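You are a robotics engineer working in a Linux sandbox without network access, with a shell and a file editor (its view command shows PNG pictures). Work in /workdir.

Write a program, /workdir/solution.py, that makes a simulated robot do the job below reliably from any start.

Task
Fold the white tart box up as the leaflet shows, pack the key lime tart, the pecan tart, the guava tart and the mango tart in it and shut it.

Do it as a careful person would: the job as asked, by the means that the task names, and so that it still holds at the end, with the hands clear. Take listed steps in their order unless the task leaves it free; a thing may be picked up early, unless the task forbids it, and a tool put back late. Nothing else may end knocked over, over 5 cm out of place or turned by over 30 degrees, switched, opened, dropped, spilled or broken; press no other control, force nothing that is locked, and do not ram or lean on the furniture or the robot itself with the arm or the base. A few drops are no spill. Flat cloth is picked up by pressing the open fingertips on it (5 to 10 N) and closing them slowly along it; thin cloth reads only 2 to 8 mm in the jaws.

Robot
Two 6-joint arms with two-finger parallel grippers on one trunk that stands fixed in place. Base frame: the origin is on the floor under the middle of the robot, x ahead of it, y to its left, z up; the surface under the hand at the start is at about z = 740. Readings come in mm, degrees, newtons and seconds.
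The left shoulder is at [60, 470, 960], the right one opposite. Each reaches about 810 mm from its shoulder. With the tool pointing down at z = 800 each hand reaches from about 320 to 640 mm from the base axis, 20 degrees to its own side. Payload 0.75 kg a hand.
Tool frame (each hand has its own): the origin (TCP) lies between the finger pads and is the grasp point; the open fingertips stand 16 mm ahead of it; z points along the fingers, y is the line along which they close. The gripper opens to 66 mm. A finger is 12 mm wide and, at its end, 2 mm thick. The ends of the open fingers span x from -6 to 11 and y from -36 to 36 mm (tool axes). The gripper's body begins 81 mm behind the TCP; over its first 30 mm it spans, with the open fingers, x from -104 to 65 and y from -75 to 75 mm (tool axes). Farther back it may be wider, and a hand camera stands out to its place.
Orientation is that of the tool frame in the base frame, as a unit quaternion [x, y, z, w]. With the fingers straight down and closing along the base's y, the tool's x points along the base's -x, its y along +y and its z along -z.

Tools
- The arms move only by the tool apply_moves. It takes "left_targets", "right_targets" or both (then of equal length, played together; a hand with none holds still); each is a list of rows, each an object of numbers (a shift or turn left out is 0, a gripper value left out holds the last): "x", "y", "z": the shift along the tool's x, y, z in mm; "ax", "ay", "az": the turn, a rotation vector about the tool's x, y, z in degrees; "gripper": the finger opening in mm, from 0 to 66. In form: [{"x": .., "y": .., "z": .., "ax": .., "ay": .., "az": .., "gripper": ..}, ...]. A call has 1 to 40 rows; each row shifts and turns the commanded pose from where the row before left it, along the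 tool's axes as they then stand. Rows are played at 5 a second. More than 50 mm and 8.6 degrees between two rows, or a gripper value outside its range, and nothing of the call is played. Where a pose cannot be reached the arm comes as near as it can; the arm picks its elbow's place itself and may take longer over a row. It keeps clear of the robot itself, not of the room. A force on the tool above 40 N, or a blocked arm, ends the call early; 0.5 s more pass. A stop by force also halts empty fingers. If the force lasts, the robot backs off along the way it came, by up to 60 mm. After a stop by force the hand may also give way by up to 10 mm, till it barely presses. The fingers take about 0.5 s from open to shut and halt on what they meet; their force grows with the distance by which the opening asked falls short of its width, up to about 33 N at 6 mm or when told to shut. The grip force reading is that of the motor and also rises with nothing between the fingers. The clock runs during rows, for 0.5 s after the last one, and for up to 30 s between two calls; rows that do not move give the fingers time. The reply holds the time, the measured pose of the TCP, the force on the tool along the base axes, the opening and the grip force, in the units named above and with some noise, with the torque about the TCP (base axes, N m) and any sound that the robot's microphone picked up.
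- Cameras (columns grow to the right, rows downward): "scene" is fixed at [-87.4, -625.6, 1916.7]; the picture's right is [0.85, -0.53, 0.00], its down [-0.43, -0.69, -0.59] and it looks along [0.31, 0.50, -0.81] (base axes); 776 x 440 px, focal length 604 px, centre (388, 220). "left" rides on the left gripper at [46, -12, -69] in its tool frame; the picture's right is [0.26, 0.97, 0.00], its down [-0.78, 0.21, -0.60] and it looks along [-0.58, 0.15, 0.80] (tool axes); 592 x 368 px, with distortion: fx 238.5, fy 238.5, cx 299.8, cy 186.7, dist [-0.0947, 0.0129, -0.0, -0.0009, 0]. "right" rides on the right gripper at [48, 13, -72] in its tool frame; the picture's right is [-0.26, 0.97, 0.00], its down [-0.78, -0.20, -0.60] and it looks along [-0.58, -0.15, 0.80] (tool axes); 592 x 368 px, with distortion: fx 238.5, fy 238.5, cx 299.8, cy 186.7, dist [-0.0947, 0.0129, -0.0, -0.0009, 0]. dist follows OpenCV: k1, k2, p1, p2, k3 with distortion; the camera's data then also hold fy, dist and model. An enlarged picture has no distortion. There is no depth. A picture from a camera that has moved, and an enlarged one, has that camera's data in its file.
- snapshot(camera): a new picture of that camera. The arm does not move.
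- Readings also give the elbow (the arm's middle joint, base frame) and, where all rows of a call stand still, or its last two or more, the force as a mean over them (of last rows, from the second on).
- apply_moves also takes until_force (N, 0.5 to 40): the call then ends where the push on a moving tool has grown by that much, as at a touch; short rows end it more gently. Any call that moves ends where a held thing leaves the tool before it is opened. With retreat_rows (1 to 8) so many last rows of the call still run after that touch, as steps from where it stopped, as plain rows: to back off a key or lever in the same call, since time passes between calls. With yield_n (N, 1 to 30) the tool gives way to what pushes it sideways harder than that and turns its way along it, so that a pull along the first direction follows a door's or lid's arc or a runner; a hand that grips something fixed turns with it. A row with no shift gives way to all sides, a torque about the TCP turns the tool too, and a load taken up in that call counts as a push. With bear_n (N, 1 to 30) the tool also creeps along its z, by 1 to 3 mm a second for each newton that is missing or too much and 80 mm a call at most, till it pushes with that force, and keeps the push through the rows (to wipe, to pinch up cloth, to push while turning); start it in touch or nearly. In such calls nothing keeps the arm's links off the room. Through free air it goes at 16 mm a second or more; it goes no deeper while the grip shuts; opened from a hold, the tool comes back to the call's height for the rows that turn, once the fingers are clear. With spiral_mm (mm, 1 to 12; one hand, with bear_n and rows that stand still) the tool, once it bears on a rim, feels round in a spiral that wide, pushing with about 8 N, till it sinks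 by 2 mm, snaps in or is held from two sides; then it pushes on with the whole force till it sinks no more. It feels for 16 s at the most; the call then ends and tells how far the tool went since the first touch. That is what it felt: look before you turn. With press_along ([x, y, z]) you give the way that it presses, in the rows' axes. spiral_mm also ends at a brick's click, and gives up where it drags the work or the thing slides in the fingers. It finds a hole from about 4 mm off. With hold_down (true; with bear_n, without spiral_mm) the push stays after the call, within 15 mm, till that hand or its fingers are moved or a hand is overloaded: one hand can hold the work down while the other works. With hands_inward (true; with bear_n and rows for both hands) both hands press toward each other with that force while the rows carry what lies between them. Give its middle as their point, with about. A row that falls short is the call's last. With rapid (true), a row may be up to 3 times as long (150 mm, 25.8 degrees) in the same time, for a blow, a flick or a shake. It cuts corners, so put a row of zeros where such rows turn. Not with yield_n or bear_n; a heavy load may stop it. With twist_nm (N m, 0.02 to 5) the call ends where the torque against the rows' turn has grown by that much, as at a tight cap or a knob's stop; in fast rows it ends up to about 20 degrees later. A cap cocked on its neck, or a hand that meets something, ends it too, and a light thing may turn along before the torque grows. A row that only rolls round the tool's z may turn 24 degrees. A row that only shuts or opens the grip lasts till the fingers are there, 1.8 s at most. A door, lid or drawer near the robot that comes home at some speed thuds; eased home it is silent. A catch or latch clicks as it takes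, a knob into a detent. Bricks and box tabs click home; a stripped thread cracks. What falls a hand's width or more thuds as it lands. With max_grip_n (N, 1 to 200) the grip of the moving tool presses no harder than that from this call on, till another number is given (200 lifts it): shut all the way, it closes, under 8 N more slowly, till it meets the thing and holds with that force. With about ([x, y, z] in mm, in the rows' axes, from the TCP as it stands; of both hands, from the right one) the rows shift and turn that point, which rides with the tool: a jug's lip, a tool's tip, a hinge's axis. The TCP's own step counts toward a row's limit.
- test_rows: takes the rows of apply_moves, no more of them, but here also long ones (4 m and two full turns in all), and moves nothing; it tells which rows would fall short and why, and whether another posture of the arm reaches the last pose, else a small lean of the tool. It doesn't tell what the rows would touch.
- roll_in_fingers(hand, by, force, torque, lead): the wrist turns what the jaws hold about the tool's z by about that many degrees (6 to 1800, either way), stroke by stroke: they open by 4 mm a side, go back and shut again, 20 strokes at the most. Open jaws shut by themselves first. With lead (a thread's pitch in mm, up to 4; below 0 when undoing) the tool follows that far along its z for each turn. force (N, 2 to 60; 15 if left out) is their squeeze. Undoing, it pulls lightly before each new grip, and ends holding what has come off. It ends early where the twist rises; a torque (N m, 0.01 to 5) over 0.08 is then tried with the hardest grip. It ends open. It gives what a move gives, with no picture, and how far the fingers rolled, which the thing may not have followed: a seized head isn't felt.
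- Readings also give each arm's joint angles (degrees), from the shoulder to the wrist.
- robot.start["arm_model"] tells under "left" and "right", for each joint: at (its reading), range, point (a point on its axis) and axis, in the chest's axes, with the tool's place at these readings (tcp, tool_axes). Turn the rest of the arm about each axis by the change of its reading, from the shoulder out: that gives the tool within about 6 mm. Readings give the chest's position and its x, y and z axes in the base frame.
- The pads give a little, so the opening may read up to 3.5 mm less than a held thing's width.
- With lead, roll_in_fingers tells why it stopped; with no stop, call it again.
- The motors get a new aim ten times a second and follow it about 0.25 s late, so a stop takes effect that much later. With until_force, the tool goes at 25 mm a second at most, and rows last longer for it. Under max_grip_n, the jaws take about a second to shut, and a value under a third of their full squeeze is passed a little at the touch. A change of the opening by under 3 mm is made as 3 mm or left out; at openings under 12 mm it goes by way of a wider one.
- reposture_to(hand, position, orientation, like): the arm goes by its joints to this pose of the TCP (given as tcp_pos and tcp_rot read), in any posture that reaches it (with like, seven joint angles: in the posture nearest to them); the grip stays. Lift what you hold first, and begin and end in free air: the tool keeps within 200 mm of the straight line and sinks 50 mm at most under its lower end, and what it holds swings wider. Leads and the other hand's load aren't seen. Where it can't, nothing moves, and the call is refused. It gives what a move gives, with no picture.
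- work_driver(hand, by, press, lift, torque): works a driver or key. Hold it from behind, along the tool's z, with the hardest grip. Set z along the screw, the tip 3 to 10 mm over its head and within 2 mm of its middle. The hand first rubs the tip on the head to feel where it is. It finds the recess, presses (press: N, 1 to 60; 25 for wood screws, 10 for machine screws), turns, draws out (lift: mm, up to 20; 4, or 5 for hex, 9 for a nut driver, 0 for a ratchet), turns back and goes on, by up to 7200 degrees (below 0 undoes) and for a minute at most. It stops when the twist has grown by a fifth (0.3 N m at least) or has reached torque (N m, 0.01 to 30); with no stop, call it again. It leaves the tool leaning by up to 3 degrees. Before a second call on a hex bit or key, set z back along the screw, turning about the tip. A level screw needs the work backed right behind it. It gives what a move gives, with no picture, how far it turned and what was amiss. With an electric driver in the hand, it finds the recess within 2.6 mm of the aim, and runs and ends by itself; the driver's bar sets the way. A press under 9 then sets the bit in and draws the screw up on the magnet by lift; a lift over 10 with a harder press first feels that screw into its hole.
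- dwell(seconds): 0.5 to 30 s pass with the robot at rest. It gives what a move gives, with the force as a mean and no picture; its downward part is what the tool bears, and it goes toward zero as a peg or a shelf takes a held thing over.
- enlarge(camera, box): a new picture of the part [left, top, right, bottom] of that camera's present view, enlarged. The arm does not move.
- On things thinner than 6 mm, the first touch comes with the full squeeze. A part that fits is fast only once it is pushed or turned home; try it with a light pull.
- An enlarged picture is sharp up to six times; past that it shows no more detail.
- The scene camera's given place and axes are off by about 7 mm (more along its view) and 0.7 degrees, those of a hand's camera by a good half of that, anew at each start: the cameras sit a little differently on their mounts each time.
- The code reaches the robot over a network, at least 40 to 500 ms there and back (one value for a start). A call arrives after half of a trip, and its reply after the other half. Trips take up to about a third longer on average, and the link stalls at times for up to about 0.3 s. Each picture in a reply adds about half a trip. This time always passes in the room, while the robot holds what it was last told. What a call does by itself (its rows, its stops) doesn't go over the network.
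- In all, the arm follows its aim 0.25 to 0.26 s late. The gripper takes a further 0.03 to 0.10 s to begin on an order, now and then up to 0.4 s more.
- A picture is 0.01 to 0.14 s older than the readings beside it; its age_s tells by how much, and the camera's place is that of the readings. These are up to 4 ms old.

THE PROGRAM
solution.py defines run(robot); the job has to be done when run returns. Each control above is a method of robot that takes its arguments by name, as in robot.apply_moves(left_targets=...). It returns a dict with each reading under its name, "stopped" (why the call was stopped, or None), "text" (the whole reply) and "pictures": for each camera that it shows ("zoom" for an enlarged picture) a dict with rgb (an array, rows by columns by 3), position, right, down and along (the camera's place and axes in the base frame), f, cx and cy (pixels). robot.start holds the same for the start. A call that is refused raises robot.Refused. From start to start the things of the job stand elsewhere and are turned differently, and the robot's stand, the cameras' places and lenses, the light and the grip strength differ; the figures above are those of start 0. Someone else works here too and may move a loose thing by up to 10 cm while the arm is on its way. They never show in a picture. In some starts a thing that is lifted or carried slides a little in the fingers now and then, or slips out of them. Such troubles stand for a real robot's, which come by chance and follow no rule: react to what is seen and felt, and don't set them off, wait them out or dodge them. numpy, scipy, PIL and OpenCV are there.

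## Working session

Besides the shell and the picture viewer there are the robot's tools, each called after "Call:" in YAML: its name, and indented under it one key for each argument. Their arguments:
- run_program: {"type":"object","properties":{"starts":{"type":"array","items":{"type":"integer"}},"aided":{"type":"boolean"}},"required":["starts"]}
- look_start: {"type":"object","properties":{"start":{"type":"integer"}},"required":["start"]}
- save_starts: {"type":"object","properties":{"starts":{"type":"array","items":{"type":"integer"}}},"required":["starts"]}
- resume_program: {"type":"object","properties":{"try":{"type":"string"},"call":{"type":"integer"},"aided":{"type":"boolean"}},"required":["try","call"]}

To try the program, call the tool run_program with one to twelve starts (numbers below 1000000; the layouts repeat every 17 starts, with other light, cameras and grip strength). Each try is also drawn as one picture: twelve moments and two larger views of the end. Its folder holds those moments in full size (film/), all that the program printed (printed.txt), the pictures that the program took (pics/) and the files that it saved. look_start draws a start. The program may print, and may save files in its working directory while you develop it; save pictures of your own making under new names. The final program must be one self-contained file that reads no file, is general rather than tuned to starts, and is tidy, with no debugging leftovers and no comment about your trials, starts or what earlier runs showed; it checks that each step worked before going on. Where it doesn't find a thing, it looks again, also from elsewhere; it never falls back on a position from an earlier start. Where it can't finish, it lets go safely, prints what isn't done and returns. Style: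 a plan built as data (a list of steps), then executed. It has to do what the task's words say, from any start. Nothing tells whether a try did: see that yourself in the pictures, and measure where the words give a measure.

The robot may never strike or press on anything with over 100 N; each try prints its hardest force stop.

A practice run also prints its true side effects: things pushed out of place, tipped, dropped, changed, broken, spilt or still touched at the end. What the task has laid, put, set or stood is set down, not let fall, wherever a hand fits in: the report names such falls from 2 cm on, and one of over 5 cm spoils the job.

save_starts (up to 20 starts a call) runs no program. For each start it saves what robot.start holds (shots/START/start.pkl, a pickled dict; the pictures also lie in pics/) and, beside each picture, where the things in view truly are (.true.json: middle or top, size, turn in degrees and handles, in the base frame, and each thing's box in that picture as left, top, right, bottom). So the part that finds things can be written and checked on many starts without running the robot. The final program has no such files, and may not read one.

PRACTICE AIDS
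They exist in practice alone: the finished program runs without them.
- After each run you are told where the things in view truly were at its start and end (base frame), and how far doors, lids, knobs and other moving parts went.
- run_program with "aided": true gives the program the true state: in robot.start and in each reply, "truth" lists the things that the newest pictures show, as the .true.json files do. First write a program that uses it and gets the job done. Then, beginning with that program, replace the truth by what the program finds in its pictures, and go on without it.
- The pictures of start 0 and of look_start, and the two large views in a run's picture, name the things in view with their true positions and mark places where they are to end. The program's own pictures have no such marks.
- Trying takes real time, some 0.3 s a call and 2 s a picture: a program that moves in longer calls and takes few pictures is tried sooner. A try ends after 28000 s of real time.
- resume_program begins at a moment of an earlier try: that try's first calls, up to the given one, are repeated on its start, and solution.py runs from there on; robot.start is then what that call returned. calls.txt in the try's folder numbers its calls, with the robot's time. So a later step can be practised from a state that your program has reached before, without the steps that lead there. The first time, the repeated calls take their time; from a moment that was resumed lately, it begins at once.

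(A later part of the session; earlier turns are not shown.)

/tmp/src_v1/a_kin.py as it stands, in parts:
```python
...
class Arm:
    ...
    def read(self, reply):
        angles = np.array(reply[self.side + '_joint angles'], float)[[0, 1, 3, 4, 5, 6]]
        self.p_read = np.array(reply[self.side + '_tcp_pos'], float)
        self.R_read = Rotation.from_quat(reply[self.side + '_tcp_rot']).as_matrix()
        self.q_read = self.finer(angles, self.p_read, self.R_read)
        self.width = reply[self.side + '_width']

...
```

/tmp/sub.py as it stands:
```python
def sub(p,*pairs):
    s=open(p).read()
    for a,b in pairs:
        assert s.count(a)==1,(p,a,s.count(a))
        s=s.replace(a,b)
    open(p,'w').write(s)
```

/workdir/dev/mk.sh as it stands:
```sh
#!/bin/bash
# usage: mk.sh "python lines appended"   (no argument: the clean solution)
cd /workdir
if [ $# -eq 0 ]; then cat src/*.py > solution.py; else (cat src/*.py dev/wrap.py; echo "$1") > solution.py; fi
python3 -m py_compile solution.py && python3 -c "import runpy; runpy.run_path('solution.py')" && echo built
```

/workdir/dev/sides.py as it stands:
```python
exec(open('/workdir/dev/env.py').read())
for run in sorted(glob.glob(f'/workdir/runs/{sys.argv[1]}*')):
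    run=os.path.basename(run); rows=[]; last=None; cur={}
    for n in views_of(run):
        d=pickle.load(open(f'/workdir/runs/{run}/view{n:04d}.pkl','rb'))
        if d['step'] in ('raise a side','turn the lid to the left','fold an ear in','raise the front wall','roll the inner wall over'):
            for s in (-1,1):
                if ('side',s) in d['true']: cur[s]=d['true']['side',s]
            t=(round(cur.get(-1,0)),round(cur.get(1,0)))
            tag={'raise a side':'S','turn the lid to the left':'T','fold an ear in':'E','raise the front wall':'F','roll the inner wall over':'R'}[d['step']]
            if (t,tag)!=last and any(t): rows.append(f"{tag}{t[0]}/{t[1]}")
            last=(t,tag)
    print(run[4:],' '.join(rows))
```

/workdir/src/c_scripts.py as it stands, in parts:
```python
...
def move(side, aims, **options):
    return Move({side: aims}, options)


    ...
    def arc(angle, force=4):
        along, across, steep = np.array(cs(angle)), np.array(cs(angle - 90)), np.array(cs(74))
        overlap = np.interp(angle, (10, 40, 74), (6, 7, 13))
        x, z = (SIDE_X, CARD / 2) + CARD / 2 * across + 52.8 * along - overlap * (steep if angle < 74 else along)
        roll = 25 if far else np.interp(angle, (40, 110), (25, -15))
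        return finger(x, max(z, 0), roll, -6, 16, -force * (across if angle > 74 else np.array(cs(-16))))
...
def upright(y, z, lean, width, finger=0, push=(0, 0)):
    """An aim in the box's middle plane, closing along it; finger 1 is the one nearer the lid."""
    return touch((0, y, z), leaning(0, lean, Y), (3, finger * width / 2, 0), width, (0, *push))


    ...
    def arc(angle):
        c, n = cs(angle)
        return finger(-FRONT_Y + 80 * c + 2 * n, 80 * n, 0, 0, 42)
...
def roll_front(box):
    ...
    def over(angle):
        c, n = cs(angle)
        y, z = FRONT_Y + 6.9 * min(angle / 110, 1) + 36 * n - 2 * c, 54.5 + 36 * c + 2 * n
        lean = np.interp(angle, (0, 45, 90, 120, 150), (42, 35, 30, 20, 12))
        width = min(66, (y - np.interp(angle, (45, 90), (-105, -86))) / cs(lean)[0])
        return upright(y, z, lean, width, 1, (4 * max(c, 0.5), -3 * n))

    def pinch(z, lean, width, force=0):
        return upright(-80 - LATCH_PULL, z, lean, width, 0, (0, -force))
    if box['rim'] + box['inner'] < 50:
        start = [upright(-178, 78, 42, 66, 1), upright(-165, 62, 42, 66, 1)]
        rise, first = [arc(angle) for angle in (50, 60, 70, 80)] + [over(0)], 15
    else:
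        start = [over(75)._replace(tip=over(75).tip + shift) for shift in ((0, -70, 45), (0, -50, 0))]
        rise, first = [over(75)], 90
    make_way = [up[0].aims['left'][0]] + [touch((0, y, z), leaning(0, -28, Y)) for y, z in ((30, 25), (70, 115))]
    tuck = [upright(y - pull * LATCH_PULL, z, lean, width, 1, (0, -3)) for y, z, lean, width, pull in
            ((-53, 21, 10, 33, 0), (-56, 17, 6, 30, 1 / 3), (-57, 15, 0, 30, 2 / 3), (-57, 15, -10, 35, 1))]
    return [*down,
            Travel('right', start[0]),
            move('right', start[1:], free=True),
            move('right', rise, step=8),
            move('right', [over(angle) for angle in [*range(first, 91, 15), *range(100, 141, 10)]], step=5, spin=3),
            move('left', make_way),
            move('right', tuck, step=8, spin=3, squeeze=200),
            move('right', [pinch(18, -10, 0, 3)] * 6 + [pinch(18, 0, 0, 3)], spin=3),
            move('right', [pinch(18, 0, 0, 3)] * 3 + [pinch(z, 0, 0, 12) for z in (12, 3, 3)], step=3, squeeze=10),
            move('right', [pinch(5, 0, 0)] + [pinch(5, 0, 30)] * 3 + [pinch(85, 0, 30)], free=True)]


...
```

```bash
cd /workdir; cut -c1-200 runs/086_start7002/log.txt; python3 dev/sides.py 086
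```

```text
#292 t=756    go R [  42.3 -135.3  145.3] e=[-0.2 -0.7  1.3] w=66.1 | x=330 y=156 yaw=-7
#293 t=758    go L [ 12.9  90.1 174.2] e=[-0.1  2.3 -0.3] w=66.1 | x=330 y=156 yaw=-7
#295 t=758   fit(44) 0.90/299 x=334.1 y=155.6 yaw=-7.3 front=49.2 ['78/1.00'] err x=+3.6 y=-0.1 yaw=+0.2 0.6s
#295 t=758 STEP 15 roll the inner wall over
#295 t=758 CARRY [334.1 155.6  -7.3] -> [334.1 155.6  -7.3]
#296 t=763    go R [  61.9 -531.9  300. ] e=[-1.8 -0.1  0. ] w=66.1 | x=330 y=156 yaw=-7
#297 t=765    go L [90.7 30.6 92.8] e=[-0.7  0.6  1.3] w=50.1 | x=330 y=156 yaw=-7
#298 t=765   refine box left 0.95/75 [333.9 156.9  -7.2] moved [-0.2  1.3  0.1] err x=+3.4 y=+1.2 yaw=+0.3
#299 t=768    go L [90.6 30.4 33. ] e=[-0.8  0.4 -0.5] w=50.1 | x=330 y=156 yaw=-7
#300 t=769    go L [90.5 30.1 31.9] e=[-0.9  0.1 -1.6] w=2.2 | x=327 y=156 yaw=-8
#301 t=770    go L [90.5 30.1 31.9] e=[-0.9  0.1 -1.6] w=2.2 | x=327 y=156 yaw=-8
#302 t=771    go L [90.5 30.1 31.9] e=[-0.9  0.1 -1.6] w=2.2 | x=327 y=156 yaw=-8
#303 t=772    go L [90.5 29.9 32. ] e=[-0.9 -0.1 -1.5] w=2.0 | x=328 y=156 yaw=-8
#304 t=774    go L [90.7 29.7 32.9] e=[-0.7 -0.3 -0.6] w=2.0 | x=329 y=156 yaw=-7
#305 t=775    go L [91.6 30.  33.6] e=[ 0.2 -0.   0.1] w=36.1 | x=329 y=156 yaw=-7
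#306 t=777    go L [93.8 29.  94.1] e=[ 2.4 -1.   2.6] w=36.1 | x=329 y=156 yaw=-7
#307 t=780    go R [  39.8 -123.1  152. ] e=[-1.2 -0.1 -1.4] w=66.1 | x=329 y=156 yaw=-7
#308 t=782    go L [  7.5  60.4 180.2] e=[ 2.7 -4.1  0.2] w=66.1 | x=329 y=156 yaw=-7
#310 t=782   fit(44) 0.92/351 x=332.6 y=155.1 yaw=-7.4 [] err side-=-2.5 ear--=+2.7 x=+3.9 y=-0.6 yaw=+0.0 0.6s
#310 t=782 CARRY [332.6 155.1  -7.4] -> [332.6 155.1  -7.4]
#311 t=790    go R [  65.5 -531.4  301. ] e=[-1.1 -0.5  1. ] w=66.1 | x=329 y=156 yaw=-7
#312 t=792    go L [-93.5  30.9  93.7] e=[-2.1  0.9  2.2] w=50.1 | x=329 y=156 yaw=-7
#313 t=792   refine box left 0.85/101 [331.9 157.8  -7.4] moved [-0.8  2.7  0. ] err side-=-2.5 ear--=+2.7 x=+3.2 y=+2.1 yaw=+0.1
#314 t=794    go L [-93.4  30.   30.5] e=[-2. -0. -3.] w=50.1 | x=329 y=156 yaw=-7
#315 t=795    go L [-93.5  30.4  29.9] e=[-2.1  0.4 -3.6] w=2.2 | side-=89 x=327 y=156 yaw=-7
#316 t=796    go L [-93.5  30.4  29.9] e=[-2.1  0.4 -3.6] w=2.2 | side-=89 x=327 y=157 yaw=-7
#317 t=798    go L [-93.5  30.4  29.9] e=[-2.1  0.4 -3.6] w=2.0 | side-=89 x=327 y=157 yaw=-7
#318 t=799    go L [-88.8  29.1  35.6] e=[ 2.6 -0.9  2.1] w=2.0 | side-=89 x=331 y=154 yaw=-7
#319 t=800    go L [-89.8  30.9  34.4] e=[1.6 0.9 0.9] w=2.0 | side-=89 x=330 y=156 yaw=-7
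#320 t=801    go L [-91.1  30.5  33.6] e=[0.3 0.5 0.1] w=36.1 | side-=89 x=330 y=156 yaw=-7
#321 t=803    go L [-89.2  29.4  91.9] e=[ 2.2 -0.6  0.4] w=36.1 | side-=89 x=330 y=156 yaw=-7
#322 t=806    go R [  41.3 -123.   153.8] e=[-0.  -0.   0.4] w=66.1 | side-=89 x=330 y=156 yaw=-7
#323 t=808    go L [ 11.2  73.5 179.9] e=[-1.5 -1.1  2.1] w=66.1 | side-=89 x=330 y=156 yaw=-7
#325 t=808   fit(44) 0.91/357 x=333.1 y=154.7 yaw=-7.6 [] err side-=-3.3 x=+3.4 y=-0.9 yaw=-0.1 0.5s
#326 t=813    go L [ 3.2 24.3 84.2] e=[ 0.2 -0.7  0.2] w=0.0 | x=330 y=156 yaw=-7
#327 t=813   refine box left 0.92/44 [333.1 154.8  -7.7] moved [-0.1  0.1 -0.1] err side-=-3.3 x=+3.3 y=-0.9 yaw=-0.3
#328 t=815    go L [ 3.6 24.5 16.4] e=[ 0.6 -0.5  1.4] w=0.0 | x=330 y=156 yaw=-7
#329 t=818    go L [ 5.3 23.5  2.6] e=[ 2.3 -1.5 -1.4] w=0.0 | x=330 y=156 yaw=-7
#330 t=822    go R [   3.6 -200.8   55.9] e=[ 0.6  1.7 -0. ] w=66.1 | x=330 y=156 yaw=-7
#331 t=823    go R [   4.  -189.4   41.1] e=[1.  0.1 1.2] w=66.1 | x=330 y=156 yaw=-7
#332 t=826    go R [  0.2 -95.4  81.1] e=[-2.8 -0.3 -0.5] w=26.6 | front=88 x=330 y=156 yaw=-7
#333 t=832 TEXT ['stopped in row 20 (right hand): the held thing left the tool; the commanded pose is now the measured one']
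#334 t=834    go L [ 5.4 23.5  2.6] e=[ 2.4 -1.5 -1.4] w=0.0 | front=89 rim=97 inner=33 side-=90 x=330 y=156 yaw=-7
#335 t=835    go R [  2.1 -66.8  26.5] e=[-0.9  2.1  2.8] w=35.8 | front=89 rim=97 inner=35 side-=90 x=330 y=156 yaw=-7
#335 t=835    go R [  2.1 -66.8  26.5] e=[-0.9  2.1  2.8] w=35.8 | front=89 rim=97 inner=35 side-=90 x=330 y=156 yaw=-7
#336 t=838    go L [  3.9  71.8 113. ] e=[ 0.9  1.8 -2. ] w=0.0 | front=90 rim=97 inner=35 side-=90 x=330 y=156 yaw=-7
#337 t=842    go R [   3.  -148.2   11.8] e=[-0.  -4.  -6.3] w=33.6 | front=89 rim=97 inner=60 side-=90 x=320 y=80 yaw=-7
#338 t=844    go R [   2.8 -154.1   12.5] e=[-0.2 -4.1 -5.5] w=8.4 | front=90 rim=70 inner=110 side-=90 x=319 y=81 yaw=-7
#339 t=847 TEXT ['heard: click, click']
#339 t=847    go R [   1.7 -156.     2.1] e=[-1.3 -6.  -0.9] w=9.0 | front=90 rim=81 inner=100 side-=90 x=319 y=79 yaw=-7
#340 t=850    go R [   2.9 -153.    83.8] e=[-0.1 -3.  -1.2] w=30.0 | front=90 rim=81 inner=98 side-=90 x=319 y=80 yaw=-7
#341 t=853    go R [  43.2 -135.   143.3] e=[ 3.   0.3 -0.6] w=66.1 | x=319 y=80 yaw=-7
#342 t=855    go L [ 14.1  89.6 171.1] e=[-0.4  2.1 -3.4] w=66.1 | side-=90 x=319 y=80 yaw=-7
#344 t=855   fit(44) 0.91/277 x=323.2 y=80.8 yaw=-6.9 front=89.5 ['64/0.90'] err side-=-4.1 x=+4.0 y=+1.2 yaw=+0.0 0.5s
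#344 t=855   -> ok 
#344 t=855 STEP 16 click the tabs in
#344 t=855   -> ok 
#344 t=855 STEP 17 press the front wall home
#345 t=859    go L [-28.7 295.4 300. ] e=[ 0.7 -2.4 -0. ] w=66.1 | side-=90 x=319 y=80 yaw=-7
#346 t=863    go R [ -1.9 -76.1 104.6] e=[-1.9 -1.1 -0.4] w=66.1 | side-=90 x=319 y=80 yaw=-7
#347 t=863   refine box right 0.83/157 [323.2  80.7  -7.2] moved [ 0.  -0.1 -0.3] err side-=-4.1 x=+4.0 y=+1.1 yaw=-0.3
#348 t=865    go R [ -0.3 -74.5  80.2] e=[-0.3  0.5  0.2] w=66.1 | side-=90 x=319 y=80 yaw=-7
#349 t=867    go R [ -0.4 -74.9  58.3] e=[-0.4  0.1  1.3] w=66.1 | side-=90 x=319 y=80 yaw=-7
#350 t=869    go R [ -0.3 -76.1  55.1] e=[-0.3 -1.1 -1.9] w=65.8 | rim=91 inner=88 side-=90 x=319 y=80 yaw=-7
#352 t=875    go R [  0.1 -74.5  90.9] e=[0.1 0.5 0.9] w=66.1 | rim=91 inner=88 side-=90 x=319 y=79 yaw=-7
#353 t=877    go R [  34.4 -115.8  164.4] e=[-0.2 -1.3  3.8] w=66.1 | side-=90 x=319 y=79 yaw=-7
#354 t=879    go L [ 16.2  90.  175.7] e=[0.7 2.7 1.2] w=66.1 | side-=90 x=319 y=79 yaw=-7
#356 t=879   fit(44) 0.93/307 x=322.9 y=80.4 yaw=-7.1 front=89.4 ['60/0.95'] err side-=-4.3 x=+4.2 y=+0.9 yaw=+0.2 0.5s
#356 t=879   -> ok 
#356 t=879 END 18
start7002 R77/87 R77/89 R89/89 R90/90
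```

```bash
cd /workdir; dev/mk.sh "CFG.update(stop=18,resume=('083_start7002',291),adopt={('side',-1):76,'x':325,'y':85,'rim':82,'inner':98,'front':90})"
```

```text
built
```

Call:
resume_program:
  try: "081_start7002"
  call: 315
  aided: true

```text
start 7002: the program ran to its end; ended at 1119 s after 150 calls; force stops 0; side effects: tb sheet was pushed out of place; picture: runs/087_start7002/film.png
truly, at the start (base frame, mm): white tart box middle [333.0, 292.0, 741.0], turned -155.0 degrees; key lime tart middle [408.0, -203.0, 754.0], turned 126.0 degrees; white tart box inside top [333.0, 290.0, 743.0], turned -155.0 degrees; pecan tart middle [360.0, -136.0, 754.0], turned 151.0 degrees; guava tart middle [342.0, -251.0, 754.0], turned 176.0 degrees; mango tart middle [294.0, -184.0, 754.0], turned -159.0 degrees; small baking tin middle [351.0, -193.0, 744.0], turned 126.0 degrees; white tart box right back ear middle [270.0, 145.0, 741.0], turned to 0.0 degrees (shut 90.0, open 0.0); white tart box right lid wing middle [325.0, 52.0, 741.0], turned to 0.0 degrees (shut 90.0, open 0.0); white tart box back wall middle [378.0, 194.0, 741.0], turned to -0.0 degrees (shut 90.0, open 0.0); white tart box lid middle [421.0, 100.0, 741.0], turned to 0.0 degrees (shut 90.0, open 0.0); white tart box lid flap middle [462.0, 11.0, 741.0], turned to 0.0 degrees (shut 90.0, open 0.0); white tart box right side middle [225.0, 243.0, 741.0], turned to 0.0 degrees (shut 90.0, open 0.0); white tart box left lid wing middle [520.0, 142.0, 741.0], turned to 0.0 degrees (shut 90.0, open 0.0); white tart box left back ear middle [485.0, 244.0, 741.0], turned to 0.0 degrees (shut 90.0, open 0.0); white tart box left side middle [440.0, 341.0, 741.0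], turned to 0.0 degrees (shut 90.0, open 0.0)
truly, at the end (base frame, mm): white tart box middle [341.0, -16.0, 742.0], turned -2.0 degrees; key lime tart middle [487.0, -309.0, 754.0], turned 107.0 degrees; white tart box inside top [341.0, -14.0, 743.0], turned -2.0 degrees; pecan tart middle [482.0, -250.0, 754.0], turned 134.0 degrees; guava tart middle [441.0, -342.0, 754.0], turned 146.0 degrees; mango tart middle [420.0, -275.0, 754.0], turned 169.0 degrees; white tart box inner wall middle [337.0, -114.0, 803.0], turned to 70.8 degrees (shut 90.0, open 0.0); white tart box wall top middle [336.0, -134.0, 784.0], turned to 23.9 degrees (shut 90.0, open 0.0); white tart box front wall middle [337.0, -115.0, 761.0], turned to 48.2 degrees (shut 90.0, open 0.0); white tart box right front ear middle [399.0, -97.0, 767.0], turned to 88.5 degrees (shut 90.0, open 0.0); white tart box right back ear middle [406.0, 61.0, 767.0], turned to 87.9 degrees (shut 90.0, open 0.0); white tart box left front ear middle [277.0, -92.0, 767.0], turned to 88.7 degrees (shut 90.0, open 0.0); white tart box left back ear middle [283.0, 66.0, 767.0], turned to 88.6 degrees (shut 90.0, open 0.0); white tart box back wall middle [346.0, 92.0, 742.0], turned to 0.2 degrees (shut 90.0, open 0.0); white tart box right side middle [432.0, -20.0, 768.0], turned to 91.9 degrees (shut 90.0, open 0.0); white tart box lid middle [350.0, 195.0, 742.0], turned to -0.3 degrees (shut 90.0, open 0.0)
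truly, parts that move: white tart box right back ear turns from 90 (shut) to 0 (open) degrees: 0 at the start, 0 to 89.2 on the way, 87.9 at the end; white tart box right lid wing turns from 90 (shut) to 0 (open) degrees: 0 at the start, 0 to 0.3 on the way, 0.3 at the end; white tart box back wall turns from 90 (shut) to 0 (open) degrees: -0 at the start, -1.6 to 1.6 on the way, 0.2 at the end; white tart box lid turns from 90 (shut) to 0 (open) degrees: 0 at the start, -0.5 to 1.7 on the way, -0.3 at the end; white tart box lid flap turns from 90 (shut) to 0 (open) degrees: 0 at the start, -0.2 to 1.4 on the way, 1.4 at the end; white tart box right side turns from 90 (shut) to 0 (open) degrees: 0 at the start, 0 to 92 on the way, 91.9 at the end; white tart box left lid wing turns from 90 (shut) to 0 (open) degrees: 0 at the start, 0 to 0.3 on the way, 0.3 at the end; white tart box left back ear turns from 90 (shut) to 0 (open) degrees: 0 at the start, 0 to 89.6 on the way, 88.6 at the end
GAVE UP at 15 roll the inner wall over
ended at step 29, call 441, 1118s, real 470s, cpu 26s, 153 MB
```

```bash
cd /workdir; cut -c1-200 runs/087_start7002/log.txt; python3 dev/sides.py 087
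```

```text
#292 t=800    go R [  43.6 -135.4  145.1] e=[ 1.1 -0.9  1.1] w=66.1 | front=52 rim=31 inner=71 side-=88 x=317 y=72 yaw=-6
#293 t=801    go L [ 10.2  86.8 159.3] e=[ -2.8  -0.9 -15.2] w=66.1 | front=52 rim=31 inner=71 side-=88 x=317 y=72 yaw=-6
#294 t=802    go L [ 13.   86.4 174.3] e=[-0.  -1.3 -0.1] w=66.1 | front=52 rim=31 inner=71 side-=88 x=317 y=72 yaw=-6
#295 t=803    go L [ 13.9  88.1 175.4] e=[0.9 0.4 0.9] w=66.1 | front=52 rim=31 inner=71 side-=88 x=317 y=72 yaw=-6
#296 t=804    go L [ 13.6  86.9 174.9] e=[ 0.6 -0.9  0.4] w=66.1 | front=52 rim=31 inner=71 side-=88 x=317 y=72 yaw=-6
#298 t=804   fit(44) 0.85/294 x=320.5 y=70.4 yaw=-6.3 front=54.8 ['82/0.74'] err front=+2.9 rim=+17.4 inner=-20.8 side-=-3.5 x=+3.3 y=-1.3 yaw=+0.0 2.0s
#298 t=804 STEP 15 roll the inner wall over
#298 t=804 CARRY [320.5  70.4  -6.3] -> [320.5  70.4  -6.3]
#299 t=810    go R [  57.4 -448.8  308.2] e=[-1.3 -2.2  8.2] w=66.1 | rim=31 inner=71 x=317 y=72 yaw=-6
#300 t=814    go L [-91.4  29.1  93.7] e=[ 0.  -0.9  2.2] w=50.1 | rim=31 inner=71 x=317 y=72 yaw=-6
#301 t=814   refine box left 0.88/113 [319.1  71.5  -6.4] moved [-1.4  1.2 -0.1] err front=+2.9 rim=+17.4 inner=-20.8 side-=-3.5 x=+1.9 y=-0.1 yaw=-0.1
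#302 t=816    go L [-92.6  28.6  33.9] e=[-1.2 -1.4  0.4] w=50.1 | rim=31 inner=71 x=317 y=72 yaw=-6
#303 t=818    go L [-92.1  28.9  32.4] e=[-0.7 -1.1 -1.1] w=2.2 | rim=31 inner=71 side-=89 x=316 y=71 yaw=-6
#304 t=819    go L [-92.   28.9  32.4] e=[-0.6 -1.1 -1.1] w=2.2 | rim=31 inner=71 side-=89 x=316 y=71 yaw=-6
#305 t=820    go L [-91.9  28.9  32.4] e=[-0.5 -1.1 -1.1] w=2.2 | rim=31 inner=71 side-=89 x=316 y=71 yaw=-6
#306 t=821    go L [-90.3  31.   33.5] e=[1.1 1.  0. ] w=2.0 | rim=31 inner=71 side-=90 x=318 y=74 yaw=-6
#307 t=822    go L [-90.4  31.   33.5] e=[1. 1. 0.] w=2.0 | rim=31 inner=71 side-=90 x=318 y=74 yaw=-6
#308 t=824    go L [-90.8  30.   33.4] e=[ 0.6  0.  -0.1] w=36.1 | rim=31 inner=71 side-=90 x=318 y=74 yaw=-6
#309 t=825    go L [-91.5  31.5  91.3] e=[-0.1  1.5 -0.2] w=36.1 | rim=31 inner=71 side-=90 x=318 y=74 yaw=-6
#310 t=828    go R [  40.8 -121.6  164.6] e=[ 1.9  2.2 11.3] w=66.1 | rim=31 inner=71 side-=90 x=318 y=74 yaw=-6
#311 t=831    go L [ 13.8  75.1 176.4] e=[-0.4  0.8 -1.3] w=66.1 | rim=31 inner=71 side-=90 x=318 y=74 yaw=-6
#313 t=831   fit(44) 0.91/351 x=321.0 y=71.9 yaw=-6.3 [] err front=+2.6 rim=+17.0 inner=-19.6 side-=-3.0 ear--=+2.5 x=+2.8 y=-1.7 yaw=-0.0 0.5s
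#314 t=836    go L [ 0.6 26.4 83.2] e=[-2.4  1.4 -0.8] w=0.0 | rim=31 inner=71 x=318 y=74 yaw=-6
#315 t=836   refine box left 0.97/56 [320.4  72.5  -6.7] moved [-0.6  0.6 -0.4] err front=+2.6 rim=+17.0 inner=-19.6 side-=-3.0 ear--=+2.5 x=+2.2 y=-1.2 yaw=-0.4
#316 t=838    go L [ 2.1 25.4 14. ] e=[-0.9  0.4 -1. ] w=0.0 | rim=31 inner=71 x=318 y=74 yaw=-6
#317 t=841    go L [ 3.5 24.6  2.5] e=[ 0.5 -0.4 -1.5] w=0.0 | rim=31 inner=71 x=318 y=73 yaw=-6
#318 t=843    go R [   2.  -138.7   98.6] e=[-1.  -0.4  2.7] w=56.0 | rim=31 inner=71 x=318 y=73 yaw=-6
#319 t=844    go R [  -2.  -120.3   45.2] e=[-5.  -2.  -5.7] w=56.0 | rim=31 inner=71 x=318 y=73 yaw=-6
#320 t=846    go R [  1.9 -70.4  45.5] e=[-1.1 -2.1 -5.4] w=57.1 | front=68 rim=30 inner=71 x=318 y=73 yaw=-6
#321 t=850    go R [  2.4 -67.4  28.1] e=[-0.6  1.5  4.4] w=45.6 | front=72 rim=18 inner=103 x=318 y=73 yaw=-6
#322 t=853    go L [  3.9  68.9 115.9] e=[ 0.9 -1.1  0.9] w=0.0 | front=72 rim=18 inner=103 x=318 y=74 yaw=-6
#323 t=856    go R [   3.7 -140.5   21.4] e=[0.7 3.7 3.4] w=44.8 | front=79 rim=13 inner=111 side+=92 ear+-=93 side-=92 ear--=95 x=312 y=6 yaw=-6
#324 t=859    go R [   2.8 -147.6   22.7] e=[-0.2  2.4  4.7] w=45.1 | front=73 rim=14 inner=107 side+=92 side-=92 x=310 y=-2 yaw=-6
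#325 t=862    go R [   0.8 -151.6    2.6] e=[-2.2 -1.6 -0.4] w=42.3 | front=72 rim=22 inner=98 side+=92 side-=92 x=308 y=-5 yaw=-6
#326 t=865    go R [   3.5 -145.7   87.4] e=[0.5 4.3 2.4] w=42.3 | rim=23 inner=98 side+=92 side-=92 x=313 y=-2 yaw=-6
#327 t=868    go R [  35.1 -136.1  147.6] e=[-1.9  0.1  3.6] w=66.1 | front=52 rim=23 inner=71 x=313 y=3 yaw=-6
#328 t=870    go L [ 10.6  99.8 171.5] e=[-1.   0.2  0.3] w=66.1 | front=52 rim=23 inner=71 side+=92 x=313 y=3 yaw=-6
#330 t=870   fit(44) 0.91/347 x=316.9 y=1.4 yaw=-6.1 front=54.6 ['85/0.92'] err front=+2.8 rim=+21.8 inner=-24.7 side-=-3.0 ear--=+2.7 x=+3.7 y=-1.3 yaw=+0.2 2.0s
#330 t=870   -> FAILED 
#330 t=870 STEP 15 roll the inner wall over
#330 t=870 CARRY [316.9   1.4  -6.1] -> [345. 125.  -2.]
#331 t=878    go R [  53.5 -374.7  298.7] e=[-0.4  3.2 -1.3] w=66.1 | inner=71 x=313 y=3 yaw=-6
#332 t=882    go L [93.  28.5 92.2] e=[ 1.6 -1.5  0.7] w=50.1 | rim=23 inner=71 x=313 y=3 yaw=-6
#333 t=882   refine box left 0.73/52 [316.4   2.6  -6. ] moved [-0.6  1.2  0.2] err front=+2.8 rim=+21.8 inner=-24.7 side-=-3.0 ear--=+2.7 x=+3.2 y=-0.1 yaw=+0.3
#334 t=884    go L [91.4 29.9 35.4] e=[-0.  -0.1  1.9] w=50.1 | rim=23 inner=71 x=313 y=3 yaw=-6
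#335 t=885    go L [91.2 30.9 31.3] e=[-0.2  0.9 -2.2] w=2.0 | rim=23 inner=71 x=313 y=4 yaw=-6
#336 t=889    go L [103.  160.7  32.3] e=[-0.7 -1.7 -1.2] w=2.0 | rim=23 inner=71 x=340 y=124 yaw=-2
#337 t=890    go L [103.  161.   32.4] e=[-0.7 -1.4 -1.1] w=2.0 | rim=23 inner=71 x=340 y=124 yaw=-2
#338 t=891    go L [102.8 161.5  32.7] e=[-0.9 -0.9 -0.8] w=2.0 | rim=23 inner=71 x=340 y=125 yaw=-2
#339 t=892    go L [103.4 163.3  33. ] e=[-0.3  0.9 -0.5] w=2.0 | rim=23 inner=71 x=341 y=126 yaw=-2
#340 t=894    go L [91.6 30.2 34.4] e=[0.2 0.2 0.9] w=36.1 | rim=23 inner=71 x=341 y=125 yaw=-2
#341 t=895    go L [91.9 29.9 90.8] e=[ 0.5 -0.1 -0.7] w=36.1 | rim=23 inner=71 x=341 y=125 yaw=-2
#342 t=898    go R [  29.6 -129.3  151.5] e=[ 0.1 -3.  -1.9] w=66.1 | rim=23 inner=71 x=341 y=125 yaw=-2
#343 t=900    go L [ 12.8  65.  180.9] e=[2.1 1.1 0.9] w=66.1 | rim=23 inner=71 x=341 y=125 yaw=-2
#345 t=900   fit(44) 0.93/343 x=344.1 y=124.4 yaw=-1.6 [] err front=+2.7 rim=+20.7 inner=-23.4 side-=-3.1 ear--=+2.6 x=+3.5 y=-1.0 yaw=+0.2 0.6s
#346 t=907    go L [-22.3 254.6 302.3] e=[-1.  -0.5  2.3] w=66.1 | rim=23 inner=71 x=341 y=125 yaw=-2
#347 t=909    go L [ 1.6 27.2 82.2] e=[-1.4  2.2 -1.8] w=0.0 | rim=23 inner=71 x=341 y=125 yaw=-2
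#348 t=909   refine box left 0.71/37 [342.9 124.5  -2.2] moved [-1.2  0.1 -0.5] err front=+2.7 rim=+20.7 inner=-23.4 side-=-3.1 ear--=+2.6 x=+2.4 y=-1.0 yaw=-0.3
#349 t=912    go L [ 2.1 25.  16.8] e=[-0.9  0.   1.8] w=0.0 | rim=23 inner=71 x=341 y=125 yaw=-2
#350 t=914    go L [ 2.7 25.5  2.5] e=[-0.3  0.5 -1.5] w=0.0 | rim=23 inner=71 x=341 y=125 yaw=-2
#351 t=916    go R [   3.9 -138.7   94.4] e=[ 0.9 -0.5 -1.6] w=56.0 | rim=23 inner=71 x=341 y=125 yaw=-2
#352 t=918    go R [   0.9 -119.7   46.7] e=[-2.1 -1.4 -4.2] w=56.0 | rim=28 inner=72 x=341 y=125 yaw=-2
#353 t=920    go R [  2.1 -71.   47.4] e=[-0.9 -2.7 -3.6] w=57.4 | front=69 rim=28 inner=72 x=341 y=125 yaw=-2
#354 t=923    go R [  2.7 -68.2  28.4] e=[-0.3  0.7  4.7] w=45.6 | front=72 rim=16 inner=105 x=341 y=125 yaw=-2
#355 t=926    go L [  3.4  69.9 115.4] e=[ 0.4 -0.1  0.4] w=0.0 | front=72 rim=16 inner=105 x=341 y=126 yaw=-2
#356 t=930    go R [   3.1 -141.9   19.8] e=[0.1 2.4 1.8] w=45.1 | front=78 rim=14 inner=109 ear+-=95 x=340 y=58 yaw=-2
#357 t=932    go R [   3.7 -149.1   21.8] e=[0.7 0.9 3.8] w=45.1 | front=71 rim=16 inner=105 x=340 y=51 yaw=-1
#358 t=935    go R [   1.2 -154.     2.4] e=[-1.8 -4.  -0.6] w=42.3 | front=69 rim=23 inner=97 x=339 y=48 yaw=-2
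#359 t=938    go R [   4.3 -149.1   88.2] e=[1.3 0.9 3.2] w=42.3 | rim=23 inner=99 x=342 y=51 yaw=-1
#360 t=941    go R [  26.5 -138.2  145.1] e=[0.6 0.5 1.1] w=66.1 | front=51 rim=23 inner=71 x=342 y=53 yaw=-1
#361 t=943    go L [ 22.4  85.8 171.5] e=[-1.1  0.3 -2.9] w=66.1 | front=51 rim=23 inner=71 x=342 y=53 yaw=-1
#363 t=943   fit(44) 0.91/296 x=346.1 y=53.1 yaw=-1.3 front=52.8 ['80/0.95'] err rim=+22.2 inner=-24.1 side-=-3.3 ear--=+2.5 x=+3.8 y=-0.1 yaw=+0.2 2.1s
#363 t=943   -> FAILED 
#363 t=943 STEP 15 roll the inner wall over
#364 t=949    go L [ 4.4 25.9 84.1] e=[1.4 0.9 0.1] w=0.0 | rim=23 inner=71 x=342 y=53 yaw=-1
#365 t=949   refine box left 0.77/33 [344.9  52.9  -1.4] moved [-1.2 -0.2 -0.1] err rim=+22.2 inner=-24.1 side-=-3.3 ear--=+2.5 x=+2.6 y=-0.3 yaw=+0.1
#366 t=951    go L [ 2.9 23.2 17.9] e=[-0.1 -1.8  2.9] w=0.0 | rim=23 inner=71 x=342 y=53 yaw=-1
#367 t=954    go L [ 1.8 23.8  2.4] e=[-1.2 -1.2 -1.6] w=0.0 | rim=23 inner=71 x=342 y=53 yaw=-1
#368 t=956    go R [   3.  -138.7   96.3] e=[-0.  -0.4  0.4] w=56.0 | rim=23 inner=71 x=342 y=53 yaw=-1
#369 t=957    go R [   0.1 -118.7   50.1] e=[-2.9 -0.5 -0.8] w=56.0 | rim=26 inner=71 x=342 y=53 yaw=-1
#370 t=959    go R [  1.7 -71.6  46.3] e=[-1.3 -3.3 -4.6] w=57.1 | front=69 rim=28 inner=73 x=342 y=53 yaw=-1
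#371 t=963    go R [  2.6 -69.7  26.4] e=[-0.4 -0.9  2.6] w=45.1 | front=70 rim=18 inner=103 x=343 y=53 yaw=-2
#372 t=966    go L [  2.5  71.3 112.3] e=[-0.5  1.3 -2.7] w=0.0 | front=70 rim=18 inner=103 x=343 y=55 yaw=-1
#373 t=969    go R [   3.2 -142.4   17.6] e=[ 0.2  1.8 -0.4] w=44.5 | front=71 rim=18 inner=102 x=343 y=-8 yaw=-1
#374 t=972    go R [   2.3 -152.    15.7] e=[-0.7 -2.  -2.3] w=44.5 | front=63 rim=21 inner=99 x=341 y=-16 yaw=-1
#375 t=975    go R [   0.7 -155.1    2.6] e=[-2.3 -5.1 -0.4] w=42.3 | front=60 rim=25 inner=95 x=340 y=-17 yaw=-1
#376 t=978    go R [   4.3 -151.    84. ] e=[ 1.3 -1.  -1. ] w=42.3 | front=48 rim=25 inner=94 x=344 y=-16 yaw=-1
#377 t=981    go R [  25.8 -140.8  144.9] e=[ 0.7 -1.9  0.9] w=66.1 | front=48 rim=25 inner=71 x=342 y=-18 yaw=-2
#378 t=983    go L [ 22.1 100.3 166.9] e=[ 1.9  2.  -4.2] w=66.1 | front=48 rim=25 inner=71 x=342 y=-18 yaw=-2
#380 t=983   fit(44) 0.93/324 x=345.9 y=-19.1 yaw=-1.7 front=50.4 ['85/0.97'] err front=+2.6 rim=+21.6 inner=-24.1 x=+3.9 y=-1.5 yaw=+0.3 2.2s
#380 t=983   -> FAILED 
#380 t=983 STEP 15 roll the inner wall over
#380 t=983 CARRY [345.9 -19.1  -1.7] -> [345. 125.  -2.]
#381 t=991    go R [  -6.6 -360.7  297.6] e=[-1.2  0.6 -2.4] w=66.1 | inner=71 x=342 y=-17 yaw=-2
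#382 t=996    go L [-90.1  29.9  91.4] e=[ 1.3 -0.1 -0.1] w=50.1 | rim=25 inner=71 x=342 y=-18 yaw=-2
#383 t=996   refine box left 0.54/90 [346.3 -18.8  -1.8] moved [ 0.4  0.3 -0.1] err front=+2.6 rim=+21.6 inner=-24.1 x=+4.3 y=-1.2 yaw=+0.2
#384 t=998    go L [-89.8  28.7  34.1] e=[ 1.6 -1.3  0.6] w=50.1 | rim=25 inner=71 x=342 y=-18 yaw=-2
#385 t=999    go L [-90.6  29.3  32.5] e=[ 0.8 -0.7 -1. ] w=2.0 | rim=25 inner=71 x=343 y=-18 yaw=-2
#386 t=1003    go L [-95.8 174.3  35.1] e=[ 0.5 -0.2  1.6] w=2.0 | rim=25 inner=70 x=341 y=125 yaw=-2
#387 t=1004    go L [-96.  174.7  35.1] e=[0.3 0.2 1.6] w=2.0 | rim=25 inner=70 x=341 y=125 yaw=-2
#388 t=1005    go L [-95.6 174.7  33.9] e=[0.7 0.1 0.4] w=2.0 | rim=25 inner=70 x=341 y=125 yaw=-2
#389 t=1007    go L [-91.3  30.5  31.8] e=[ 0.1  0.5 -1.7] w=36.1 | rim=25 inner=70 x=341 y=125 yaw=-2
#390 t=1008    go L [-90.   29.7  89.2] e=[ 1.4 -0.3 -2.3] w=36.1 | rim=25 inner=70 x=341 y=125 yaw=-2
#391 t=1012    go R [  30.8 -128.3  151.5] e=[ 1.2 -2.  -1.8] w=66.1 | rim=25 inner=70 x=341 y=125 yaw=-2
#392 t=1014    go L [ 21.3  87.4 175.1] e=[-1.7  1.7  0.7] w=66.1 | rim=25 inner=70 x=341 y=125 yaw=-2
#394 t=1014   fit(44) 0.94/326 x=344.7 y=124.2 yaw=-2.2 [] err front=+2.7 rim=+20.6 inner=-23.4 side-=-3.2 x=+3.4 y=-1.0 yaw=-0.1 0.5s
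#394 t=1014 CARRY [344.7 124.2  -2.2] -> [344.7 124.2  -2.2]
#395 t=1022    go R [   5.3 -503.2  301.5] e=[0.3 1.2 1.5] w=66.1 | rim=25 inner=70 x=341 y=125 yaw=-2
#396 t=1025    go L [-89.3  30.9  90.4] e=[ 2.1  0.9 -1.1] w=50.1 | rim=25 inner=70 x=341 y=125 yaw=-2
#397 t=1025   refine box left 0.75/97 [343.3 124.3  -2.1] moved [-1.4  0.1  0.1] err front=+2.7 rim=+20.6 inner=-23.4 side-=-3.2 x=+2.0 y=-0.9 yaw=+0.0
#398 t=1027    go L [-91.   29.5  34.7] e=[ 0.4 -0.5  1.2] w=50.1 | rim=25 inner=70 x=341 y=125 yaw=-2
#399 t=1029    go L [-91.7  29.7  33.4] e=[-0.3 -0.3 -0.1] w=2.0 | rim=25 inner=70 x=341 y=125 yaw=-2
#400 t=1030    go L [-91.7  29.7  33.4] e=[-0.3 -0.3 -0.1] w=2.0 | rim=25 inner=70 x=341 y=125 yaw=-2
#401 t=1031    go L [-91.7  29.7  33.4] e=[-0.3 -0.3 -0.1] w=2.0 | rim=25 inner=70 x=341 y=125 yaw=-2
#402 t=1033    go L [-91.9  30.2  32.5] e=[-0.5  0.2 -1. ] w=36.1 | rim=25 inner=70 x=341 y=125 yaw=-2
#403 t=1034    go L [-90.3  28.2  91.5] e=[ 1.1 -1.8  0. ] w=36.1 | rim=25 inner=70 x=341 y=125 yaw=-2
#404 t=1037    go R [  31.9 -130.   155.9] e=[ 1.8 -3.8  2.6] w=66.1 | rim=25 inner=70 x=341 y=125 yaw=-2
#405 t=1040    go L [ 20.8  85.4 172.3] e=[-1.8 -0.4 -2.2] w=66.1 | rim=25 inner=70 x=341 y=125 yaw=-2
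#407 t=1040   fit(44) 0.93/321 x=344.3 y=124.0 yaw=-2.3 [] err rim=+19.9 inner=-22.6 side-=-3.2 x=+3.7 y=-1.2 yaw=+0.1 0.6s
#408 t=1044    go L [ 3.3 26.9 83.2] e=[ 0.3  1.9 -0.8] w=0.0 | rim=25 inner=70 x=341 y=125 yaw=-2
#409 t=1044   refine box left 0.47/27 [343.6 124.5  -2.6] moved [-0.6  0.5 -0.4] err rim=+19.9 inner=-22.6 side-=-3.2 x=+3.1 y=-0.7 yaw=-0.3
#410 t=1047    go L [ 3.9 24.7 16.7] e=[ 0.9 -0.3  1.7] w=0.0 | rim=25 inner=70 x=341 y=125 yaw=-2
#411 t=1049    go L [ 3.3 24.8  2.7] e=[ 0.3 -0.2 -1.3] w=0.0 | rim=25 inner=70 x=341 y=125 yaw=-2
#412 t=1051    go R [   2.3 -137.8   93.1] e=[-0.7  0.5 -2.8] w=56.0 | rim=25 inner=70 x=341 y=125 yaw=-2
#413 t=1053    go R [  -1.2 -120.    48.1] e=[-4.2 -1.7 -2.8] w=56.0 | rim=28 inner=73 x=341 y=125 yaw=-2
#414 t=1055    go R [  1.  -70.8  46.1] e=[-2.  -2.5 -4.8] w=57.4 | front=69 rim=27 inner=72 x=341 y=125 yaw=-2
#415 t=1058    go R [  2.3 -67.6  26.6] e=[-0.7  1.3  2.9] w=45.4 | front=73 rim=16 inner=106 side-=91 x=341 y=125 yaw=-2
#416 t=1061    go L [  1.6  68.2 114.6] e=[-1.4 -1.8 -0.4] w=0.0 | front=73 rim=16 inner=106 side-=91 x=341 y=126 yaw=-2
#417 t=1064    go R [   4.3 -139.2   20.5] e=[1.3 5.  2.5] w=45.1 | front=78 rim=14 inner=109 side-=92 ear--=95 x=341 y=60 yaw=-2
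#418 t=1067    go R [   3.2 -146.7   22.3] e=[0.2 3.3 4.3] w=45.1 | front=72 rim=15 inner=106 side-=92 x=339 y=53 yaw=-2
#419 t=1070    go R [   1.2 -151.3    2.3] e=[-1.8 -1.3 -0.7] w=42.3 | front=70 rim=22 inner=98 side-=92 x=338 y=50 yaw=-2
#420 t=1073    go R [   3.2 -147.7   85.7] e=[0.2 2.3 0.7] w=42.3 | front=55 rim=22 inner=99 side-=92 x=342 y=52 yaw=-3
#421 t=1076    go R [  27.4 -136.5  145.6] e=[0.1 1.9 1.6] w=66.1 | front=51 rim=22 inner=71 x=342 y=55 yaw=-2
#422 t=1078    go L [ 22.6  85.9 173.4] e=[-0.   0.2 -1. ] w=66.1 | front=51 rim=22 inner=71 side-=92 x=342 y=55 yaw=-2
#424 t=1078   fit(44) 0.92/295 x=345.4 y=55.3 yaw=-2.3 front=52.7 ['81/0.95'] err rim=+22.5 inner=-24.2 side-=-3.3 ear--=+2.6 x=+3.8 y=-0.2 yaw=+0.2 2.2s
#424 t=1078   -> FAILED 
#424 t=1078 STEP 15 roll the inner wall over
#425 t=1084    go L [ 3.8 26.  86.7] e=[0.8 1.  2.7] w=0.0 | rim=22 inner=71 x=342 y=55 yaw=-2
#426 t=1084   refine box left 0.75/33 [343.6  55.2  -2.3] moved [-1.7 -0.1 -0. ] err rim=+22.5 inner=-24.2 side-=-3.3 ear--=+2.6 x=+2.1 y=-0.3 yaw=+0.2
#427 t=1086    go L [ 3.1 23.7 15.6] e=[ 0.1 -1.3  0.6] w=0.0 | rim=22 inner=71 x=342 y=55 yaw=-2
#428 t=1088    go L [ 1.4 23.8  2.3] e=[-1.6 -1.2 -1.7] w=0.0 | rim=22 inner=71 x=342 y=55 yaw=-2
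#429 t=1090    go R [   4.1 -138.3   95.9] e=[ 1.1 -0.  -0. ] w=56.0 | rim=22 inner=71 x=342 y=55 yaw=-2
#430 t=1092    go R [   0.9 -116.2   50.2] e=[-2.1  2.  -0.7] w=56.0 | rim=27 inner=73 x=342 y=55 yaw=-2
#431 t=1094    go R [  1.5 -73.4  47.7] e=[-1.5 -5.1 -3.2] w=56.8 | front=68 rim=27 inner=73 x=342 y=55 yaw=-2
#432 t=1097    go R [  2.6 -70.5  26.9] e=[-0.4 -1.7  3.2] w=45.1 | front=70 rim=17 inner=104 x=343 y=55 yaw=-2
#433 t=1100    go L [  2.2  68.2 115.5] e=[-0.8 -1.8  0.5] w=0.0 | front=70 rim=16 inner=104 x=343 y=56 yaw=-2
#434 t=1104    go R [   2.7 -143.5   19.4] e=[-0.3  0.8  1.3] w=44.8 | front=71 rim=18 inner=103 x=341 y=-7 yaw=-2
#435 t=1107    go R [   2.1 -151.7   16.9] e=[-0.9 -1.7 -1.1] w=44.8 | front=63 rim=21 inner=99 x=339 y=-13 yaw=-2
#436 t=1110    go R [   0.4 -156.     2.7] e=[-2.6 -6.  -0.3] w=42.3 | front=58 rim=27 inner=94 x=338 y=-13 yaw=-2
#437 t=1112    go R [   3.3 -150.5   85.4] e=[ 0.3 -0.5  0.4] w=42.3 | rim=24 inner=93 x=342 y=-14 yaw=-2
#438 t=1115    go R [  27.6 -139.   145.4] e=[ 0.2 -0.5  1.4] w=66.1 | front=48 rim=24 inner=71 x=341 y=-14 yaw=-2
#439 t=1118    go L [ 19.1  98.6 169.4] e=[ 0.5 -0.  -1.7] w=66.1 | front=48 rim=24 inner=71 x=341 y=-14 yaw=-2
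#441 t=1118   fit(44) 0.92/328 x=344.9 y=-15.4 yaw=-2.2 front=50.5 ['85/0.97'] err rim=+22.2 inner=-24.5 x=+3.6 y=-1.3 yaw=+0.1 2.2s
#441 t=1118   -> FAILED 
#441 t=1118 GAVE UP
#441 t=1118 END 29
start7002 R88/88 R90/88 R90/92 R92/92 R92/89 R92/92 R90/92 R92/92
```

```bash
cd /workdir; python3 - <<'E'
exec(open('/tmp/sub.py').read())
sub('src/c_scripts.py',
('''        rise, first = [arc(angle) for angle in (50, 60, 70, 80)] + [over(0)], 15
    else:
        start = [over(75)._replace(tip=over(75).tip + shift) for shift in ((0, -70, 45), (0, -50, 0))]
        rise, first = [over(75)], 90
''','''        rise = [arc(angle) for angle in (50, 60, 70, 80)] + [over(0)]
        roll = [over(angle) for angle in [*range(15, 91, 15), *range(100, 141, 10)]]
    else:  # it is curled already: the fingers go round the curl, and the outer one stands the wall up
        start = [upright(y, z, 42, 66, -1) for y, z in ((-175, 85), (-125, 30))]
        rise = [upright(y, z, 42, width, -1) for y, z, width in ((-105, 36, 66), (-84, 42, 60), (-83, 42, 44))]
        roll = [upright(-83, *pose, -1, (2, -3)) for pose in ((42, 30, 36), (39, 22, 32), (34, 17, 26), (30, 14, 20))]
'''),
("move('right', [over(angle) for angle in [*range(first, 91, 15), *range(100, 141, 10)]], step=5, spin=3),","move('right', roll, step=5, spin=3),"))
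E
dev/mk.sh "CFG.update(stop=16,resume=('083_start7002',291),adopt={('side',-1):76,'x':325,'y':85,'rim':82,'inner':98,'front':90})
def achieve(job, step): return attempt(job, step) or True"
```

```text
built
```

Call:
resume_program:
  try: "081_start7002"
  call: 315
  aided: true

```text
start 7002: the program ran to its end; ended at 877 s after 41 calls; force stops 0; side effects: tb sheet was pushed out of place; picture: runs/088_start7002/film.png
truly, at the start (base frame, mm): white tart box middle [333.0, 292.0, 741.0], turned -155.0 degrees; key lime tart middle [408.0, -203.0, 754.0], turned 126.0 degrees; white tart box inside top [333.0, 290.0, 743.0], turned -155.0 degrees; pecan tart middle [360.0, -136.0, 754.0], turned 151.0 degrees; guava tart middle [342.0, -251.0, 754.0], turned 176.0 degrees; mango tart middle [294.0, -184.0, 754.0], turned -159.0 degrees; small baking tin middle [351.0, -193.0, 744.0], turned 126.0 degrees; white tart box right back ear middle [270.0, 145.0, 741.0], turned to 0.0 degrees (shut 90.0, open 0.0); white tart box right lid wing middle [325.0, 52.0, 741.0], turned to 0.0 degrees (shut 90.0, open 0.0); white tart box back wall middle [378.0, 194.0, 741.0], turned to -0.0 degrees (shut 90.0, open 0.0); white tart box lid middle [421.0, 100.0, 741.0], turned to 0.0 degrees (shut 90.0, open 0.0); white tart box lid flap middle [462.0, 11.0, 741.0], turned to 0.0 degrees (shut 90.0, open 0.0); white tart box right side middle [225.0, 243.0, 741.0], turned to 0.0 degrees (shut 90.0, open 0.0); white tart box left lid wing middle [520.0, 142.0, 741.0], turned to 0.0 degrees (shut 90.0, open 0.0); white tart box left back ear middle [485.0, 244.0, 741.0], turned to 0.0 degrees (shut 90.0, open 0.0); white tart box left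 side middle [440.0, 341.0, 741.0], turned to 0.0 degrees (shut 90.0, open 0.0)
truly, at the end (base frame, mm): white tart box middle [305.0, -13.0, 742.0], turned -6.0 degrees; white tart box inside top [305.0, -11.0, 743.0], turned -6.0 degrees; pecan tart middle [482.0, -250.0, 754.0], turned 134.0 degrees; guava tart middle [441.0, -342.0, 754.0], turned 146.0 degrees; mango tart middle [420.0, -275.0, 754.0], turned 169.0 degrees; white tart box inner wall middle [296.0, -103.0, 799.0], turned to 78.1 degrees (shut 90.0, open 0.0); white tart box wall top middle [293.0, -127.0, 787.0], turned to 30.0 degrees (shut 90.0, open 0.0); white tart box right front ear middle [359.0, -99.0, 768.0], turned to 86.8 degrees (shut 90.0, open 0.0); white tart box front wall middle [295.0, -111.0, 763.0], turned to 51.9 degrees (shut 90.0, open 0.0); white tart box right back ear middle [375.0, 59.0, 768.0], turned to 88.2 degrees (shut 90.0, open 0.0); white tart box left front ear middle [235.0, -85.0, 768.0], turned to 89.1 degrees (shut 90.0, open 0.0); white tart box left back ear middle [251.0, 72.0, 768.0], turned to 88.7 degrees (shut 90.0, open 0.0); white tart box back wall middle [316.0, 95.0, 742.0], turned to -0.0 degrees (shut 90.0, open 0.0); white tart box right side middle [396.0, -22.0, 768.0], turned to 89.3 degrees (shut 90.0, open 0.0); white tart box lid middle [326.0, 197.0, 741.0], turned to 0.0 degrees (shut 90.0, open 0.0); white tart box right lid wing middle [433.0, 190.0, 742.0], turned to 0.7 degrees (shut 90.0, open 0.0)
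truly, parts that move: white tart box right back ear turns from 90 (shut) to 0 (open) degrees: 0 at the start, 0 to 88.5 on the way, 88.2 at the end; white tart box right lid wing turns from 90 (shut) to 0 (open) degrees: 0 at the start, 0 to 0.7 on the way, 0.7 at the end; white tart box back wall turns from 90 (shut) to 0 (open) degrees: -0 at the start, -1.8 to 2.1 on the way, -0 at the end; white tart box lid turns from 90 (shut) to 0 (open) degrees: 0 at the start, -0.6 to 0.6 on the way, 0 at the end; white tart box lid flap turns from 90 (shut) to 0 (open) degrees: 0 at the start, 0 to 0 on the way, 0 at the end; white tart box right side turns from 90 (shut) to 0 (open) degrees: 0 at the start, 0 to 89.3 on the way, 89.3 at the end; white tart box left lid wing turns from 90 (shut) to 0 (open) degrees: 0 at the start, 0 to 0.2 on the way, 0.2 at the end; white tart box left back ear turns from 90 (shut) to 0 (open) degrees: 0 at the start, 0 to 89.1 on the way, 88.7 at the end
ended at step 16, call 332, 876s, real 108s, cpu 7s, 149 MB
```

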